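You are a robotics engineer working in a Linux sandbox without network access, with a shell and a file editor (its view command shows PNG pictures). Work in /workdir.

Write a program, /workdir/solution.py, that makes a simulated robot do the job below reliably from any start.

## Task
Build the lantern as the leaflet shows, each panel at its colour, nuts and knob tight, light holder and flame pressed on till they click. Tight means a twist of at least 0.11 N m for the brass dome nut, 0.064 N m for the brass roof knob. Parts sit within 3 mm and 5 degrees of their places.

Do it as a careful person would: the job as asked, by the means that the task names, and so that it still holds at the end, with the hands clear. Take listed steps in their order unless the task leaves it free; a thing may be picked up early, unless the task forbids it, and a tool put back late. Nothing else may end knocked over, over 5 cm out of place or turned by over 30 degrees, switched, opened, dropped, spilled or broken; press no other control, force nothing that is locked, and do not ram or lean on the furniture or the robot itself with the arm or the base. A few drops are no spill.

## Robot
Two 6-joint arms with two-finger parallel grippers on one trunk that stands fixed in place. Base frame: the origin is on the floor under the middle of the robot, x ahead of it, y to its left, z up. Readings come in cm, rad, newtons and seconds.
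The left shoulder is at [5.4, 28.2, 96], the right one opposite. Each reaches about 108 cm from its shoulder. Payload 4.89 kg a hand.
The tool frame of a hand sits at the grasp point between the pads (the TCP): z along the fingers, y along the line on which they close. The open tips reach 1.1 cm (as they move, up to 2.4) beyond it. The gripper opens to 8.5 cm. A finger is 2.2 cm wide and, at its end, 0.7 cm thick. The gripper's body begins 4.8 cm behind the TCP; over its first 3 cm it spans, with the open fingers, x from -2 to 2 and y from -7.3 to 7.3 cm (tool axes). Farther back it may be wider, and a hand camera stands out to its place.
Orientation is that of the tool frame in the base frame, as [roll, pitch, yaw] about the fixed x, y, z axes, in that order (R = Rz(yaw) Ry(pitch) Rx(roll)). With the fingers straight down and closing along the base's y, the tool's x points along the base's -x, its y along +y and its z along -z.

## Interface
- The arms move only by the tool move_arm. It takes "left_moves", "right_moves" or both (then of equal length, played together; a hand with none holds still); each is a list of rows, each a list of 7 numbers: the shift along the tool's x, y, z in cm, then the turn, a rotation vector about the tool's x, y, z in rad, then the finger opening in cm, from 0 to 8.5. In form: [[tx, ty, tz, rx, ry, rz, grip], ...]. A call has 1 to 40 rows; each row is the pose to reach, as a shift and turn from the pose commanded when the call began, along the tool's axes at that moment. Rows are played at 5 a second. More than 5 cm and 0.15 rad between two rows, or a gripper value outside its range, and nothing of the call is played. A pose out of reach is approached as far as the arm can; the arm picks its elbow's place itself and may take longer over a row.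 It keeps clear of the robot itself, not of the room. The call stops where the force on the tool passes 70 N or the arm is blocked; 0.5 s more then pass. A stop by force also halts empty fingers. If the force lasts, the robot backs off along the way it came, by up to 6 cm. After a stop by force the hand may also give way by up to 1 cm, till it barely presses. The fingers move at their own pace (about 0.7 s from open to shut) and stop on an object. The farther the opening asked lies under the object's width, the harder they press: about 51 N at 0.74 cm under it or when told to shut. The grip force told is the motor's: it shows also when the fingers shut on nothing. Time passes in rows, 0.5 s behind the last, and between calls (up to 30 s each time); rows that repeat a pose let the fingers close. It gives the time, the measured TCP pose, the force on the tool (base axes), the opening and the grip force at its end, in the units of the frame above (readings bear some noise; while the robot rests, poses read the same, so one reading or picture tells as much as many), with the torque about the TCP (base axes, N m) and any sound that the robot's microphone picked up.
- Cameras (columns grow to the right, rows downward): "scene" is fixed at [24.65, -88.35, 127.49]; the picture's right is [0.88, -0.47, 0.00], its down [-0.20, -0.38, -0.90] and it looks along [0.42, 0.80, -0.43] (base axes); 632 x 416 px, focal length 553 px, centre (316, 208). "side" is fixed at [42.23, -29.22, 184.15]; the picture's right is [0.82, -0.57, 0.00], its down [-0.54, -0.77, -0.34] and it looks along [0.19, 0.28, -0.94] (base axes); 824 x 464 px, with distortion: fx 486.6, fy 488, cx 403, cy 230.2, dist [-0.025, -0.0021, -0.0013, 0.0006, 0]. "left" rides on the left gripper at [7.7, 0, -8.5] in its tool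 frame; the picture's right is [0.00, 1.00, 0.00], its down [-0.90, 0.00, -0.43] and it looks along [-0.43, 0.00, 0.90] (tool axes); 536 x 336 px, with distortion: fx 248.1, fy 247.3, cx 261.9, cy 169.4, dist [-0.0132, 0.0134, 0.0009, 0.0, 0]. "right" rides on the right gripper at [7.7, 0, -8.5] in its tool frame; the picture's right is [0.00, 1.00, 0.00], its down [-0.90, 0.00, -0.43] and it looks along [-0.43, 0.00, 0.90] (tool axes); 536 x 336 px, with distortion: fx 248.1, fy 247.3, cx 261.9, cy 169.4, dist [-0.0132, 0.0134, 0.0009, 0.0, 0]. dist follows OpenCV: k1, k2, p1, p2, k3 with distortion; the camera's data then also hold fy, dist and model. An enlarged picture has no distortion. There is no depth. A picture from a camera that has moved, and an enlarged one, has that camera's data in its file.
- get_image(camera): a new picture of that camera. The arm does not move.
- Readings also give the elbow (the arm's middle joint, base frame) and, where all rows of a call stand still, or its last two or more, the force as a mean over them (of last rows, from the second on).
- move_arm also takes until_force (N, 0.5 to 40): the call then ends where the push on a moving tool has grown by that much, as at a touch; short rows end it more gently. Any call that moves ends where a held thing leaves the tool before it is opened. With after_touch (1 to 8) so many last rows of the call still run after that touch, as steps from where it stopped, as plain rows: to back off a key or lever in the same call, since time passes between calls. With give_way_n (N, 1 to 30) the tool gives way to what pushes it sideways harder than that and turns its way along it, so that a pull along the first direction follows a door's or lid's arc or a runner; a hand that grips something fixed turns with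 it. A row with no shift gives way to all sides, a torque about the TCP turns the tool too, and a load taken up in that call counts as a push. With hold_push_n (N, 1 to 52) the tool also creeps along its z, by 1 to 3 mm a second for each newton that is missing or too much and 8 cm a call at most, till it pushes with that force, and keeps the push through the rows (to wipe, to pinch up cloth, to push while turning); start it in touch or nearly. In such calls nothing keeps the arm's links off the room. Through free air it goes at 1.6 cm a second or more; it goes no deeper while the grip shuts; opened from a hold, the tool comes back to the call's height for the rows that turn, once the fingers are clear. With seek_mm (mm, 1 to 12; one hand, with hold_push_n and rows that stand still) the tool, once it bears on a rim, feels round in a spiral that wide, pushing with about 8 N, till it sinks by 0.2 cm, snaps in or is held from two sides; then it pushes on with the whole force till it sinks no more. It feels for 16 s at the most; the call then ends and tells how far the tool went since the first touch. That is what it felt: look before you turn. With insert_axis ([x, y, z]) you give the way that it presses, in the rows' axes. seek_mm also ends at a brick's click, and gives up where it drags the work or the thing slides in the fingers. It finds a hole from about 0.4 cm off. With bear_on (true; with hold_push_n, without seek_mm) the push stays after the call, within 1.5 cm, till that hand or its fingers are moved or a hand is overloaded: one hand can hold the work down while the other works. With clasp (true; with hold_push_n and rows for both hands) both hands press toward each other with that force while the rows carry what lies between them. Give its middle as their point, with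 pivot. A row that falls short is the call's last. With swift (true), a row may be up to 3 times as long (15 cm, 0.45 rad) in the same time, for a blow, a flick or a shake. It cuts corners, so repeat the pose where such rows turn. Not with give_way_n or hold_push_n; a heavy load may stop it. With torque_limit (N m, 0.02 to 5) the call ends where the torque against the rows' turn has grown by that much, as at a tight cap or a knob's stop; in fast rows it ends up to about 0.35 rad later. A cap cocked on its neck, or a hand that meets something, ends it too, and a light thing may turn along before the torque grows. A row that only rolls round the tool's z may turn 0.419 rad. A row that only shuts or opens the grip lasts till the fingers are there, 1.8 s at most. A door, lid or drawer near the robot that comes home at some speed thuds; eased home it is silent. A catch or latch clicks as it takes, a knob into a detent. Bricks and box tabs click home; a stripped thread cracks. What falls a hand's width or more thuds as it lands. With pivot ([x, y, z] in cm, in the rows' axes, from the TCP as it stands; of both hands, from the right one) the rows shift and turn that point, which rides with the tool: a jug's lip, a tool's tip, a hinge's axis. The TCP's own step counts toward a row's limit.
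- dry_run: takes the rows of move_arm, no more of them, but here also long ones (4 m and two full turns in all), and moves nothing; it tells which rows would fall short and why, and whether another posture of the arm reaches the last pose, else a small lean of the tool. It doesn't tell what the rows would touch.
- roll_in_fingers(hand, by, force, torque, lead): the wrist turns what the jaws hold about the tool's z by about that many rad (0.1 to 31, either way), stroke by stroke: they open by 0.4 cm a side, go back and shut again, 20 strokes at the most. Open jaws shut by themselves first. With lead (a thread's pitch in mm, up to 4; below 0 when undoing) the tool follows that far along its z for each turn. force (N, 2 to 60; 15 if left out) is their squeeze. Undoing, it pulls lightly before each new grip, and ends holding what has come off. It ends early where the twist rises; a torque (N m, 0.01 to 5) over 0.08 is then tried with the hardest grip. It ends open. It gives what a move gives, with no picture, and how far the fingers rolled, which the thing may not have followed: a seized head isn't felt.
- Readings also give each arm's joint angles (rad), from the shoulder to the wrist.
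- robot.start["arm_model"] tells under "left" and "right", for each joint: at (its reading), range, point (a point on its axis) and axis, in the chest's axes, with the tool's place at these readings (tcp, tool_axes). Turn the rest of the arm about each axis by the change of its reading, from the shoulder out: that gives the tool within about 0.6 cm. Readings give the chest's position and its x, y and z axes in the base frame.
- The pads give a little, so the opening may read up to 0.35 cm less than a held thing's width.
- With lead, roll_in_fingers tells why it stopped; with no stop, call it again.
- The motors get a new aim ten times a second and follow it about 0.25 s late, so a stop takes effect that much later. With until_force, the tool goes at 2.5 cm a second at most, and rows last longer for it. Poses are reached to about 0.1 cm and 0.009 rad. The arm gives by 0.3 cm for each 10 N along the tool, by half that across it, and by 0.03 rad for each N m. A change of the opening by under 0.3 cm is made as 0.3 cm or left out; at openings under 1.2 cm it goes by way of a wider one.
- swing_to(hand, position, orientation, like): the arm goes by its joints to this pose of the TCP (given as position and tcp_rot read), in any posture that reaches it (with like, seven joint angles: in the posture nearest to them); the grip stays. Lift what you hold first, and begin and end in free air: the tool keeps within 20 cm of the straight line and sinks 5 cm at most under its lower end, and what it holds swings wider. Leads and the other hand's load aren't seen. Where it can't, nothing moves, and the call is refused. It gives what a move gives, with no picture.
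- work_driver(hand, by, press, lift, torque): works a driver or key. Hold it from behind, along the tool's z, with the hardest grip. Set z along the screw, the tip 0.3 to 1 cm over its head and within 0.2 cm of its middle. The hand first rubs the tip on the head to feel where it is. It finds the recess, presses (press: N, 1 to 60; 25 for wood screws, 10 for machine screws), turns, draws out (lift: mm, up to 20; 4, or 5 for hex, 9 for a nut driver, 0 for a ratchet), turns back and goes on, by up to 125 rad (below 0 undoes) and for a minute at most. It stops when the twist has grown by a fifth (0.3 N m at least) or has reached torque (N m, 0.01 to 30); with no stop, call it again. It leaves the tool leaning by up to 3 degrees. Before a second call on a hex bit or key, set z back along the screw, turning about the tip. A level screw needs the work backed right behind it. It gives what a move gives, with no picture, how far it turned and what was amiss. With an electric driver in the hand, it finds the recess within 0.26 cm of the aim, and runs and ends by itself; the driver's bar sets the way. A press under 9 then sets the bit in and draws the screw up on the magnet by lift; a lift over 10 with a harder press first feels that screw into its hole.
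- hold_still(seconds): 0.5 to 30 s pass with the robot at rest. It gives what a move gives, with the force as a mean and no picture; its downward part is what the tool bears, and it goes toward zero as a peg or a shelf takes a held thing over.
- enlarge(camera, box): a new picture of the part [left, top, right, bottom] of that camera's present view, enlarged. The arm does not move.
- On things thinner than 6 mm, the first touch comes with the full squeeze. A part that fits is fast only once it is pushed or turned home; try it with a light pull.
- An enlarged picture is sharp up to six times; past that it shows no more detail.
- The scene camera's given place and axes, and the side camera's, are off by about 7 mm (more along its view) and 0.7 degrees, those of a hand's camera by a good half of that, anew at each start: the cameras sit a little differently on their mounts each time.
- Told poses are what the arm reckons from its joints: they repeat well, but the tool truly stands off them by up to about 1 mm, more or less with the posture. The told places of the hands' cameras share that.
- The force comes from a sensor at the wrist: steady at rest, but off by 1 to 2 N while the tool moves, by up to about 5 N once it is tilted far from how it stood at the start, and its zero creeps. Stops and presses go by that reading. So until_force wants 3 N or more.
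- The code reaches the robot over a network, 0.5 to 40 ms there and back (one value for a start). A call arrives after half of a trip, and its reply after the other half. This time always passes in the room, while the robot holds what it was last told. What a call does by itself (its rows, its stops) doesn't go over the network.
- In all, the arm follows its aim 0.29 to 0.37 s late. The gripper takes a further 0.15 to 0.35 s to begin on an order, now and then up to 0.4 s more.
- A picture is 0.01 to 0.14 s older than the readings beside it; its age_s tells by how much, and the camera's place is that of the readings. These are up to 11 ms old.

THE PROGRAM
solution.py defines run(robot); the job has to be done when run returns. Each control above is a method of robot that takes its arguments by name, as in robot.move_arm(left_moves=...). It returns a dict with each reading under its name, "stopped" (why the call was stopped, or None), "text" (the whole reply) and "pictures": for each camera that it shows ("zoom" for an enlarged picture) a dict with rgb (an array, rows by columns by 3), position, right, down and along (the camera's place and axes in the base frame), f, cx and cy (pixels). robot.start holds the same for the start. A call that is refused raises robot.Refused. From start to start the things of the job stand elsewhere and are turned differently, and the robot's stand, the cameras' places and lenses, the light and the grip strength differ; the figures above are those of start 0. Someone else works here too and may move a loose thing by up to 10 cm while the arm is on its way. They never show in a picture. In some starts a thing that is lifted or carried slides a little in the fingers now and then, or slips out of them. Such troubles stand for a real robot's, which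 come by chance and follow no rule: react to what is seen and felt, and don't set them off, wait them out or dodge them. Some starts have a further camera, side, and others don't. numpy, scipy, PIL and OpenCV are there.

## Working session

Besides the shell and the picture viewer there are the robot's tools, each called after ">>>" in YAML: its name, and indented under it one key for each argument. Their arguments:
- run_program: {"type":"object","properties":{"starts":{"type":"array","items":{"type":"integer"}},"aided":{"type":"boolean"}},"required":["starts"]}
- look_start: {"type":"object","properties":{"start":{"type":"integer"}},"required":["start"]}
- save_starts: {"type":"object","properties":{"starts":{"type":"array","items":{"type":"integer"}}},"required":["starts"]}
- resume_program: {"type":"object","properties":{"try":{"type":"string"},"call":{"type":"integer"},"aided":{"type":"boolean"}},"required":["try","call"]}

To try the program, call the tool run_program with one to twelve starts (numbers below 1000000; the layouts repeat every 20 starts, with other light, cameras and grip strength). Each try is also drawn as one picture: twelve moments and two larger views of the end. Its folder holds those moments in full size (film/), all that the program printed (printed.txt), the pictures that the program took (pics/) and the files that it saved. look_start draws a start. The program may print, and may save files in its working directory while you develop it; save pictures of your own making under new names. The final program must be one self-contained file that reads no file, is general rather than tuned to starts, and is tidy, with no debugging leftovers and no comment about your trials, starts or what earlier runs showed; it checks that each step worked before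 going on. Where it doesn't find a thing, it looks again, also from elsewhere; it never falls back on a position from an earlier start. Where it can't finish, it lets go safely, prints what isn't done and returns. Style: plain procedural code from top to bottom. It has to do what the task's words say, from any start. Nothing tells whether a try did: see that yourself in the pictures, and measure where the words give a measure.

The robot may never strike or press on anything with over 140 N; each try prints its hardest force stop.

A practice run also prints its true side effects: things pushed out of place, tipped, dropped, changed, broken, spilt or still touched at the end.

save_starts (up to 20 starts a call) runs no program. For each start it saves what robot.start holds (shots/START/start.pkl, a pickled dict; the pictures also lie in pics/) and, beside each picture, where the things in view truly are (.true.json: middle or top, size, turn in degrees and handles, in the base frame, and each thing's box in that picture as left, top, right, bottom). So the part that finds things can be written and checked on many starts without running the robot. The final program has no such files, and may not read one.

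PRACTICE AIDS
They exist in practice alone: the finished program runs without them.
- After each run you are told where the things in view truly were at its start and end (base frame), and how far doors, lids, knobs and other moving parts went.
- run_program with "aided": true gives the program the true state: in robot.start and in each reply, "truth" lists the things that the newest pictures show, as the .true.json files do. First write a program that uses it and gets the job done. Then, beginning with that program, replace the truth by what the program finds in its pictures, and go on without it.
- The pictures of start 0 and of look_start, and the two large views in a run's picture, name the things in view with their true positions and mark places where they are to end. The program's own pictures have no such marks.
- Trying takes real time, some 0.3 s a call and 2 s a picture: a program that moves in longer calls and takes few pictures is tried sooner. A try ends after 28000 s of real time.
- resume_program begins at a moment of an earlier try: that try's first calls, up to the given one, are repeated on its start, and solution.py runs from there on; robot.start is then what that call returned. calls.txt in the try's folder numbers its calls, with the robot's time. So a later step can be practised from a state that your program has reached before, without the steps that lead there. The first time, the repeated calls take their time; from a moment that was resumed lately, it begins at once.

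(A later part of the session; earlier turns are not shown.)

```bash
cd /workdir && ls runs | tail -15 && grep -h "TRIAL" runs/029_start*/log.txt | cut -c1-200 | head -120
```

```text
027_start81
027_start82
027_start83
029_start72
029_start73
029_start74
029_start75
029_start76
029_start77
029_start78
029_start79
029_start80
029_start81
029_start82
029_start83
 360  653.9 TRIAL scoop l t 0.55 slope 0.20 hi 76.7 gap 3.8 d 2.1 tipz 74.50 F[ 0. -1.  3.] | shut 1.52 F[-0. -1. 11.] | up 0.28 => OK w 0.28
 503  971.7 TRIAL scoop l t 0.70 slope 0.19 hi 76.9 gap 3.2 d 2.8 tipz 74.41 F[-3. -2. -3.] | shut 1.24 F[-5. -2.  3.] | up 0.28 => OK w 0.28
 709 1434.1 TRIAL scoop l t 0.40 slope 0.12 hi 75.5 gap 3.5 d 1.0 tipz 74.56 F[-0. -1.  2.] | shut 0.00 F[-0. -1.  2.] | up 0.00 => FAIL the fingers did not close on the yellow
 739 1492.4 TRIAL scoop l t 0.70 slope 0.12 hi 75.3 gap 2.4 d 0.6 tipz 74.47 F[-2. -2.  2.] | shut 0.00 F[-1. -2.  3.] | up 0.00 => FAIL the fingers did not close on the yellow
 788 1594.3 TRIAL edge table push 18 z0 74.04 slope 0.014 along -0 | w 8.64 tips [74.05 74.09] => OK w 8.64
 841 1718.3 TRIAL scoop l t 0.70 slope 0.20 hi 77.1 gap 3.2 d 2.6 tipz 74.81 F[-3. -2. -2.] | shut 1.00 F[-3. -2.  3.] | up 0.28 => OK w 0.28
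 918 1897.4 TRIAL edge tray push 28 z0 74.64 slope 0.049 along 3 | w 8.64 tips [74.72 74.82] => OK w 8.20
 950 1975.0 TRIAL edge tray push 12 z0 74.52 slope 0.035 along 3 | w 8.64 tips [74.9  74.86] => OK w 8.64
1020 2129.2 TRIAL scoop l t 0.70 slope 0.23 hi 77.0 gap 3.0 d 2.7 tipz 74.49 F[-0. -2.  4.] | shut 1.12 F[-1. -1.  9.] | up 0.28 => OK w 0.28
1095 2301.6 TRIAL scoop l t 0.85 slope 0.24 hi 77.0 gap 2.8 d 1.0 tipz 75.90 F[ 2. -1.  6.] | shut 0.60 F[ 0. -1. 11.] | up 0.28 => OK w 0.28
 369  670.3 TRIAL edge tray push 28 z0 74.76 slope 0.039 along 3 | w 8.60 tips [74.67 74.57] => OK w 8.60
 437  838.4 TRIAL edge table push 18 z0 74.13 slope 0.004 along -0 | w 8.64 tips [74.11 74.23] => OK w 8.64
 491  966.0 TRIAL scoop l t 0.85 slope 0.21 hi 76.7 gap 2.5 d 2.9 tipz 74.39 F[ 1.  3. -0.] | shut 1.12 F[-1.  6. 16.] | up 0.27 => OK w 0.27
 547 1092.1 TRIAL scoop l t 0.40 slope 0.50 hi 80.8 gap 3.5 d 2.6 tipz 75.74 F[0. 2. 1.] | shut 2.41 F[-4. 11. 17.] | up 0.27 => OK w 0.27
 603 1215.9 TRIAL scoop l t 0.70 slope 0.22 hi 76.6 gap 3.2 d 2.1 tipz 74.54 F[-1. -0.  2.] | shut 1.09 F[-0.  0.  9.] | up 0.27 => OK w 0.27
 664 1358.0 TRIAL scoop l t 0.85 slope 0.20 hi 76.8 gap 3.2 d 2.5 tipz 73.92 F[-1. -0.  1.] | shut 1.73 F[-1.  0. 12.] | up 0.27 => OK w 0.27
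 955 1915.5 TRIAL scoop l t 0.40 slope 0.20 hi 76.6 gap 4.5 d 1.8 tipz 74.68 F[1. 3. 0.] | shut 0.00 F[1. 3. 1.] | up 0.00 => FAIL the fingers did not close on the yellow
 985 1972.9 TRIAL scoop l t 0.70 slope 0.10 hi 75.7 gap 2.6 d 0.6 tipz 74.63 F[2. 4. 0.] | shut 0.00 F[ 2.  3. -0.] | up 0.00 => FAIL the fingers did not close on the yellow
1035 2071.7 TRIAL scoop l t 0.40 slope 0.12 hi 75.6 gap 3.1 d 1.4 tipz 74.08 F[2. 2. 0.] | shut 1.16 F[1. 4. 5.] | up 0.31 => OK w 0.31
1089 2196.7 TRIAL scoop l t 0.70 slope 0.20 hi 76.2 gap 2.9 d 1.6 tipz 74.58 F[2. 3. 0.] | shut 0.44 F[2. 2. 1.] | up 0.00 => FAIL the fingers did not close on the yellow
1118 2256.6 TRIAL scoop l t 0.70 slope 0.20 hi 76.1 gap 2.9 d 1.4 tipz 74.59 F[2. 3. 0.] | shut 0.00 F[2. 3. 0.] | up 0.00 => FAIL the fingers did not close on the yellow
 373  725.4 TRIAL scoop l t 0.40 slope 0.23 hi 76.9 gap 4.4 d 0.5 tipz 76.26 F[ 1.  1. -1.] | shut 0.56 F[ 1. -0.  0.] | up 0.32 => OK w 0.32
 425  852.9 TRIAL edge tray push 12 z0 74.60 slope 0.017 along 0 | w 8.57 tips [74.76 74.66] => FAIL the fingers did not close on the blue
 455  919.0 TRIAL edge tray push 18 z0 74.74 slope 0.012 along 0 | w 8.60 tips [74.43 74.49] => OK w 8.24
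 491 1003.0 TRIAL edge tray push 28 z0 74.61 slope 0.014 along -0 | w 8.64 tips [74.59 74.63] => OK w 8.24
 525 1082.8 TRIAL edge tray push 18 z0 74.56 slope 0.015 along -0 | w 8.68 tips [74.62 74.68] => FAIL the fingers did not close on the blue
 950 2107.3 TRIAL scoop l t 0.55 slope 0.27 hi 77.2 gap 2.7 d 2.7 tipz 74.72 F[-2.  1. -1.] | shut 1.67 F[-2.  2.  8.] | up 0.29 => OK w 0.29
1008 2231.3 TRIAL scoop l t 0.70 slope 0.20 hi 76.6 gap 3.2 d 2.3 tipz 74.47 F[-1.  1. -1.] | shut 1.31 F[-2.  1.  8.] | up 0.29 => OK w 0.29
 360  672.7 TRIAL edge table push 18 z0 74.04 slope 0.007 along -0 | w 8.64 tips [74.14 74.08] => OK w 8.64
 399  775.9 TRIAL scoop l t 0.85 slope 0.21 hi 76.9 gap 3.3 d 2.7 tipz 73.88 F[1. 1. 1.] | shut 1.68 F[-5.  6. 18.] | up 0.28 => OK w 0.28
 453  897.8 TRIAL scoop l t 0.85 slope 0.23 hi 77.2 gap 3.2 d 2.8 tipz 74.49 F[1. 1. 1.] | shut 1.32 F[ 2.  0. 14.] | up 0.28 => OK w 0.28
 515 1037.2 TRIAL scoop l t 0.40 slope 0.20 hi 77.1 gap 4.3 d 1.7 tipz 74.59 F[0. 0. 0.] | shut 1.40 F[-1. -0.  9.] | up 0.28 => OK w 0.28
 625 1275.6 TRIAL edge table push 18 z0 74.04 slope 0.004 along -0 | w 8.64 tips [74.26 74.08] => OK w 8.64
 661 1366.5 TRIAL scoop l t 0.55 slope 0.09 hi 75.4 gap 2.4 d 0.6 tipz 74.57 F[ 1.  1. -1.] | shut 0.00 F[ 1. -1. -1.] | up 0.00 => FAIL the fingers did not close on the blue
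 708 1460.7 TRIAL scoop l t 0.55 slope 0.09 hi 75.5 gap 2.4 d 0.5 tipz 74.51 F[ 1. -1. -2.] | shut 0.00 F[ 1. -2. -2.] | up 0.00 => FAIL the fingers did not close on the blue
 767 1589.4 TRIAL scoop l t 0.70 slope 0.08 hi 75.4 gap 2.4 d 0.6 tipz 74.52 F[ 1. -2. -4.] | shut 0.00 F[ 0. -3. -4.] | up 0.00 => FAIL the fingers did not close on the yellow
 798 1649.1 TRIAL scoop l t 0.70 slope 0.10 hi 75.5 gap 2.5 d 0.9 tipz 74.46 F[ 1. -2. -4.] | shut 0.00 F[ 0. -2. -4.] | up 0.00 => FAIL the fingers did not close on the yellow
 854 1767.7 TRIAL edge tray push 28 z0 74.64 slope 0.060 along -0 | w 8.60 tips [74.74 74.56] => OK w 8.24
 882 1830.6 TRIAL edge tray push 28 z0 74.68 slope 0.057 along -0 | w 8.72 tips [74.61 74.41] => FAIL the fingers did not close on the yellow
1036 2132.2 TRIAL scoop l t 0.55 slope 0.06 hi 76.9 gap 5.2 d 1.9 tipz 74.51 F[ 0.  2. -3.] | shut 1.68 F[-1.  0. 10.] | up 0.28 => OK w 0.28
1088 2253.9 TRIAL scoop l t 0.70 slope 0.15 hi 76.6 gap 3.3 d 2.4 tipz 74.44 F[1. 2. 0.] | shut 1.04 F[-1.  3.  5.] | up 0.28 => OK w 0.28
 377  703.6 TRIAL scoop l t 0.55 slope 0.06 hi 75.5 gap 2.6 d 0.7 tipz 74.51 F[ 0. -0. -1.] | shut 0.00 F[-0. -1. -0.] | up 0.00 => FAIL the fingers did not close on the blue
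 409  772.1 TRIAL scoop l t 0.40 slope 0.07 hi 75.8 gap 3.2 d 1.0 tipz 74.55 F[ 0. -0. -1.] | shut 0.00 F[ 0.  0. -1.] | up 0.00 => FAIL the fingers did not close on the blue
 466  894.8 TRIAL edge table push 18 z0 74.36 slope 0.027 along -0 | w 8.64 tips [74.69 74.53] => OK w 8.24
 503  973.8 TRIAL scoop l t 0.40 slope 0.05 hi 75.3 gap 2.9 d 0.7 tipz 74.58 F[1. 2. 0.] | shut 0.00 F[0. 0. 0.] | up 0.00 => FAIL the fingers did not close on the blue
 569 1112.8 TRIAL scoop l t 0.70 slope 0.22 hi 77.3 gap 3.1 d 0.7 tipz 76.31 F[-0.  0.  2.] | shut 0.00 F[-0.  0.  2.] | up 0.00 => FAIL the fingers did not close on the yellow
 600 1178.5 TRIAL scoop l t 0.55 slope 0.21 hi 77.2 gap 5.1 d 1.6 tipz 75.04 F[ 0. -1.  1.] | shut 0.00 F[ 0. -1.  1.] | up 0.00 => FAIL the fingers did not close on the yellow
 658 1294.9 TRIAL scoop l t 0.55 slope 0.22 hi 76.8 gap 3.6 d 2.4 tipz 74.47 F[0. 1. 2.] | shut 0.00 F[0. 1. 2.] | up 0.00 => FAIL the fingers did not close on the yellow
 691 1356.8 TRIAL scoop l t 0.55 slope 0.11 hi 75.6 gap 2.9 d 1.0 tipz 74.51 F[0. 1. 2.] | shut 0.00 F[-0.  1.  2.] | up 0.00 => FAIL the fingers did not close on the yellow
 772 1523.0 TRIAL scoop l t 0.70 slope 0.04 hi 75.5 gap 2.4 d 0.8 tipz 74.45 F[ 0. -0.  0.] | shut 0.00 F[ 0. -1. -0.] | up 0.00 => FAIL the fingers did not close on the pink
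 803 1583.3 TRIAL scoop l t 0.70 slope 0.04 hi 75.5 gap 2.5 d 0.7 tipz 74.48 F[ 0. -1. -1.] | shut 0.00 F[ 0. -1. -0.] | up 0.00 => FAIL the fingers did not close on the pink
 859 1696.5 TRIAL scoop l t 0.70 slope 0.03 hi 75.4 gap 2.5 d 0.7 tipz 74.42 F[ 1. -0. -1.] | shut 0.00 F[ 1. -1. -1.] | up 0.00 => FAIL the fingers did not close on the pink
 892 1758.8 TRIAL scoop l t 0.70 slope 0.03 hi 75.4 gap 2.5 d 0.7 tipz 74.50 F[ 1. -0. -0.] | shut 0.00 F[ 1. -0. -0.] | up 0.00 => FAIL the fingers did not close on the pink
 972 1929.3 TRIAL scoop l t 0.85 slope 0.23 hi 77.6 gap 2.4 d 3.0 tipz 74.51 F[-0. -0.  1.] | shut 0.95 F[-0. -1.  5.] | up 0.29 => OK w 0.29
1047 2095.9 TRIAL scoop l t 0.70 slope 0.09 hi 76.7 gap 3.7 d 1.8 tipz 74.47 F[-2. -1.  2.] | shut 1.01 F[ 1. -1. 10.] | up 0.29 => OK w 0.29
1101 2224.9 TRIAL scoop l t 0.85 slope 0.21 hi 77.2 gap 2.4 d 2.1 tipz 74.50 F[-1.  0.  2.] | shut 0.72 F[-1. -0.  8.] | up 0.29 => OK w 0.29
 401  751.0 TRIAL scoop l t 0.85 slope 0.20 hi 77.3 gap 2.8 d 2.7 tipz 74.51 F[-0.  1.  0.] | shut 0.99 F[ 2.  2. 11.] | up 0.28 => OK w 0.28
 457  878.1 TRIAL scoop r t 0.70 slope 0.25 hi 77.6 gap 3.0 d 2.7 tipz 75.24 F[-1.  0. -1.] | shut 1.44 F[-2.  1.  8.] | up 0.28 => OK w 0.28
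 717 1441.7 TRIAL scoop l t 0.70 slope 0.08 hi 75.7 gap 2.6 d 1.0 tipz 74.53 F[1. 1. 2.] | shut 0.00 F[1. 0. 2.] | up 0.00 => FAIL the fingers did not close on the yellow
 746 1499.6 TRIAL scoop l t 0.55 slope 0.07 hi 75.6 gap 3.2 d 0.9 tipz 74.54 F[1. 0. 2.] | shut 0.00 F[1. 0. 2.] | up 0.00 => FAIL the fingers did not close on the yellow
 801 1610.0 TRIAL scoop l t 0.55 slope 0.08 hi 75.9 gap 2.6 d 0.9 tipz 74.55 F[2. 0. 2.] | shut 0.00 F[1. 1. 1.] | up 0.00 => FAIL the fingers did not close on the yellow
 834 1669.6 TRIAL scoop l t 0.40 slope 0.08 hi 76.0 gap 3.2 d 1.1 tipz 74.58 F[1. 0. 2.] | shut 0.00 F[1. 0. 2.] | up 0.00 => FAIL the fingers did not close on the yellow
 917 1851.8 TRIAL scoop l t 0.55 slope 0.13 hi 76.8 gap 2.9 d 0.7 tipz 74.56 F[1. 2. 2.] | shut 0.84 F[-1.  4.  5.] | up 0.32 => OK w 0.32
1003 2037.6 TRIAL scoop l t 0.55 slope 0.04 hi 76.7 gap 5.1 d 1.9 tipz 74.51 F[-0. -2.  0.] | shut 1.68 F[-1. -4.  7.] | up 0.28 => OK w 0.28
1054 2149.8 TRIAL scoop r t 0.85 slope 0.17 hi 76.7 gap 2.8 d 2.6 tipz 74.51 F[-5.  0. -1.] | shut 1.16 F[-5.  1.  4.] | up 0.28 => OK w 0.28
1102 2258.4 TRIAL scoop l t 0.85 slope 0.20 hi 77.2 gap 3.2 d 2.8 tipz 74.62 F[ 3. -0.  3.] | shut 1.08 F[ 0. -1. 13.] | up 0.28 => OK w 0.28
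 329  616.4 TRIAL scoop l t 0.40 slope 0.23 hi 77.7 gap 4.6 d 2.3 tipz 74.49 F[ 1. -0. -0.] | shut 1.83 F[ 3. -2. 13.] | up 0.29 => OK w 0.29
 381  739.5 TRIAL scoop l t 0.40 slope 0.24 hi 77.0 gap 4.3 d 2.4 tipz 74.50 F[1. 1. 1.] | shut 2.15 F[0. 2. 7.] | up 0.29 => OK w 0.29
 602 1209.9 TRIAL scoop l t 0.70 slope 0.15 hi 76.7 gap 3.5 d 2.4 tipz 74.40 F[ 1. -1.  0.] | shut 1.07 F[ 0. -1.  6.] | up 0.29 => OK w 0.29
 650 1326.5 TRIAL scoop l t 0.40 slope 0.07 hi 75.7 gap 2.4 d 1.4 tipz 74.16 F[ 2. -2.  0.] | shut 0.96 F[ 3. -3.  3.] | up 0.32 => OK w 0.32
 705 1457.0 TRIAL edge tray push 28 z0 74.59 slope 0.023 along -3 | w 8.61 tips [74.74 74.64] => OK w 8.24
 740 1537.0 TRIAL edge tray push 28 z0 74.51 slope 0.023 along -0 | w 8.64 tips [74.58 74.66] => FAIL the fingers did not close on the yellow
 773 1605.0 TRIAL edge tray push 12 z0 74.56 slope 0.022 along -0 | w 8.64 tips [74.61 74.61] => OK w 8.64
 829 1739.6 TRIAL scoop l t 0.55 slope 0.14 hi 75.3 gap 2.0 d 1.7 tipz 73.92 F[2. 2. 0.] | shut 1.07 F[1. 2. 4.] | up 0.32 => OK w 0.29
 885 1859.7 TRIAL scoop r t 0.40 slope 0.06 hi 75.4 gap 3.2 d 1.4 tipz 73.95 F[-1. -0. -1.] | shut 1.71 F[-2. -3.  2.] | up 0.32 => OK w 0.29
 959 2017.8 TRIAL scoop l t 0.55 slope 0.20 hi 77.5 gap 4.6 d 1.9 tipz 74.46 F[ 2. -2.  1.] | shut 1.45 F[ 2. -2.  9.] | up 0.32 => OK w 0.29
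 455  815.2 TRIAL edge table push 18 z0 74.05 slope 0.019 along 0 | w 8.55 tips [74.06 74.06] => FAIL the fingers did not close on the blue
 487  882.0 TRIAL edge table push 18 z0 74.12 slope 0.016 along 0 | w 8.64 tips [74.03 74.09] => OK w 8.64
 545 1021.2 TRIAL edge table push 18 z0 74.02 slope 0.017 along 0 | w 8.64 tips [74.04 74.04] => OK w 8.64
 620 1171.2 TRIAL scoop l t 0.40 slope 0.17 hi 77.2 gap 4.8 d 2.6 tipz 74.54 F[1. 0. 0.] | shut 2.49 F[-1.  2. 11.] | up 0.29 => OK w 0.29
 734 1400.5 TRIAL scoop l t 0.55 slope 0.22 hi 77.4 gap 4.9 d 2.7 tipz 74.51 F[ 1. -0. -1.] | shut 1.45 F[ 1. -1.  9.] | up 0.29 => OK w 0.29
 796 1530.4 TRIAL scoop l t 0.85 slope 0.21 hi 77.0 gap 2.5 d 2.4 tipz 75.13 F[ 2.  2. -2.] | shut 0.99 F[2. 3. 4.] | up 0.29 => OK w 0.29
 873 1689.1 TRIAL scoop l t 0.40 slope 0.06 hi 75.2 gap 3.1 d -0.2 tipz 75.28 F[ 1. -1. -0.] | shut 0.00 F[ 1. -1. -0.] | up 0.00 => FAIL the fingers did not close on the pink
 925 1787.4 TRIAL scoop l t 0.55 slope 0.11 hi 75.4 gap 2.7 d -0.1 tipz 75.29 F[2. 0. 1.] | shut 0.00 F[2. 0. 0.] | up 0.00 => FAIL the fingers did not close on the pink
 956 1845.0 TRIAL scoop l t 0.55 slope 0.10 hi 75.5 gap 2.6 d 0.2 tipz 75.07 F[ 1. -0. -0.] | shut 0.00 F[ 1. -0. -0.] | up 0.00 => FAIL the fingers did not close on the pink
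1009 1953.0 TRIAL edge tray push 28 z0 74.78 slope 0.063 along -0 | w 8.64 tips [75.03 74.81] => OK w 8.21
1105 2140.7 TRIAL scoop l t 0.70 slope 0.18 hi 77.3 gap 4.0 d 2.8 tipz 74.52 F[ 2.  1. -1.] | shut 1.07 F[ 4. -1.  8.] | up 0.29 => OK w 0.29
1159 2262.9 TRIAL scoop l t 0.55 slope 0.11 hi 76.4 gap 2.9 d 1.2 tipz 73.92 F[ 3.  2. -1.] | shut 2.03 F[3. 9. 7.] | up 0.29 => OK w 0.29
 350  659.5 TRIAL scoop l t 0.55 slope 0.14 hi 76.0 gap 3.3 d 1.3 tipz 74.59 F[-1.  2. -0.] | shut 0.00 F[-1.  2.  0.] | up 0.00 => FAIL the fingers did not close on the blue
 376  714.3 TRIAL scoop l t 0.55 slope 0.11 hi 75.5 gap 2.8 d 0.8 tipz 74.61 F[-1.  2. -1.] | shut 0.00 F[-1.  2. -0.] | up 0.00 => FAIL the fingers did not close on the blue
 425  818.2 TRIAL edge table push 18 z0 74.34 slope 0.019 along -3 | w 8.64 tips [74.22 74.14] => OK w 8.64
 482  956.1 TRIAL scoop l t 0.40 slope 0.21 hi 77.0 gap 4.5 d 2.1 tipz 74.61 F[ 0. -1.  0.] | shut 2.21 F[3. 2. 8.] | up 0.27 => OK w 0.27
 551 1121.0 TRIAL edge table push 18 z0 74.11 slope 0.026 along 0 | w 8.64 tips [74.28 74.14] => OK w 8.64
 612 1260.0 TRIAL scoop l t 0.70 slope 0.10 hi 75.6 gap 2.3 d 0.6 tipz 74.55 F[-1.  1. -1.] | shut 0.51 F[-1.  0.  0.] | up 0.31 => OK w 0.31
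 821 1717.5 TRIAL edge tray push 28 z0 74.61 slope 0.036 along -3 | w 8.60 tips [74.67 74.35] => OK w 8.60
 877 1846.0 TRIAL scoop l t 0.40 slope 0.16 hi 76.7 gap 4.7 d 1.8 tipz 74.68 F[-2.  3.  1.] | shut 1.90 F[-4.  4.  7.] | up 0.27 => OK w 0.27
 927 1963.1 TRIAL scoop r t 0.85 slope 0.22 hi 77.5 gap 3.0 d 3.0 tipz 74.36 F[-1.  1. -0.] | shut 1.50 F[-2. -2.  7.] | up 0.27 => OK w 0.27
 977 2075.9 TRIAL scoop l t 0.40 slope 0.02 hi 76.6 gap 6.0 d 2.2 tipz 74.59 F[-1.  3. -0.] | shut 2.01 F[-1.  1.  9.] | up 0.27 => OK w 0.27
1030 2201.6 TRIAL edge table push 18 z0 74.16 slope 0.016 along 3 | w 8.57 tips [74.28 74.28] => FAIL the fingers did not close on the yellow
1070 2285.9 TRIAL edge table push 18 z0 74.10 slope 0.012 along 3 | w 8.64 tips [74.25 74.13] => OK w 8.64
 548 1032.5 TRIAL scoop l t 0.40 slope 0.14 hi 76.9 gap 4.4 d 2.1 tipz 74.47 F[-1.  1.  1.] | shut 1.92 F[-4.  1. 13.] | up 0.29 => OK w 0.29
 607 1166.2 TRIAL scoop l t 0.40 slope 0.17 hi 77.0 gap 4.1 d 2.0 tipz 74.46 F[-2.  1.  1.] | shut 2.09 F[ 1.  4. 12.] | up 0.29 => OK w 0.29
 667 1300.7 TRIAL scoop l t 0.40 slope 0.24 hi 77.1 gap 4.3 d 2.5 tipz 74.57 F[-1.  2.  1.] | shut 1.63 F[-3.  3.  8.] | up 0.29 => OK w 0.29
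 776 1531.6 TRIAL scoop l t 0.70 slope 0.26 hi 77.4 gap 3.0 d 2.5 tipz 75.02 F[ 2. -1.  3.] | shut 1.01 F[3. 0. 8.] | up 0.29 => OK w 0.29
 883 1765.5 TRIAL scoop l t 0.40 slope 0.24 hi 77.0 gap 2.8 d 1.4 tipz 74.25 F[2. 1. 3.] | shut 1.25 F[0. 2. 9.] | up 0.31 => OK w 0.31
1025 2086.9 TRIAL scoop l t 0.55 slope 0.15 hi 77.2 gap 4.0 d 2.4 tipz 74.43 F[-1.  2.  2.] | shut 2.11 F[-2.  6. 12.] | up 0.29 => OK w 0.29
 346  621.5 TRIAL edge table push 18 z0 74.14 slope 0.013 along 3 | w 8.57 tips [74.35 74.31] => FAIL the fingers did not close on the blue
 378  688.0 TRIAL edge table push 18 z0 74.11 slope 0.013 along 3 | w 8.64 tips [74.25 74.15] => OK w 8.64
 431  812.2 TRIAL scoop l t 0.55 slope 0.28 hi 77.2 gap 3.4 d 2.6 tipz 74.74 F[ 0. -1.  1.] | shut 1.68 F[-2.  0. 12.] | up 0.27 => OK w 0.27
 479  929.5 TRIAL scoop l t 0.55 slope 0.13 hi 75.6 gap 2.8 d 0.7 tipz 74.58 F[-1.  0. -1.] | shut 0.00 F[-1.  0. -1.] | up 0.00 => FAIL the fingers did not close on the blue
 507  983.8 TRIAL scoop l t 0.55 slope 0.11 hi 75.4 gap 2.6 d 0.5 tipz 74.58 F[-1.  0. -1.] | shut 0.00 F[-0.  0. -1.] | up 0.00 => FAIL the fingers did not close on the blue
 558 1087.3 TRIAL edge table push 18 z0 74.12 slope 0.010 along -0 | w 8.64 tips [74.19 74.13] => OK w 8.64
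 614 1217.7 TRIAL scoop l t 0.70 slope 0.17 hi 76.7 gap 3.1 d 1.7 tipz 74.54 F[-1. -0. -1.] | shut 1.28 F[-2.  2.  8.] | up 0.27 => OK w 0.27
 668 1333.0 TRIAL edge tray push 18 z0 74.74 slope 0.024 along 0 | w 8.60 tips [74.67 74.57] => OK w 8.60
 744 1507.4 TRIAL edge tray push 12 z0 74.78 slope 0.019 along -0 | w 8.64 tips [74.78 74.76] => OK w 8.64
 894 1810.2 TRIAL scoop l t 0.40 slope 0.22 hi 77.2 gap 4.4 d 2.4 tipz 74.90 F[-0.  0. -1.] | shut 2.01 F[-1. -1.  9.] | up 0.27 => OK w 0.27
 973 1983.2 TRIAL edge tray push 18 z0 74.72 slope 0.018 along 3 | w 8.57 tips [74.31 74.41] => FAIL the fingers did not close on the yellow
1034 2106.7 TRIAL edge table push 18 z0 74.17 slope 0.013 along -0 | w 8.64 tips [74.13 74.13] => OK w 8.64
1090 2240.6 TRIAL edge table push 18 z0 74.15 slope 0.015 along -3 | w 8.57 tips [74.24 74.34] => FAIL the fingers did not close on the yellow
 321  598.6 TRIAL scoop l t 0.55 slope 0.14 hi 75.8 gap 3.0 d 1.1 tipz 74.47 F[ 0. -1. -2.] | shut 0.00 F[-0. -1. -2.] | up 0.00 => FAIL the fingers did not close on the blue
```

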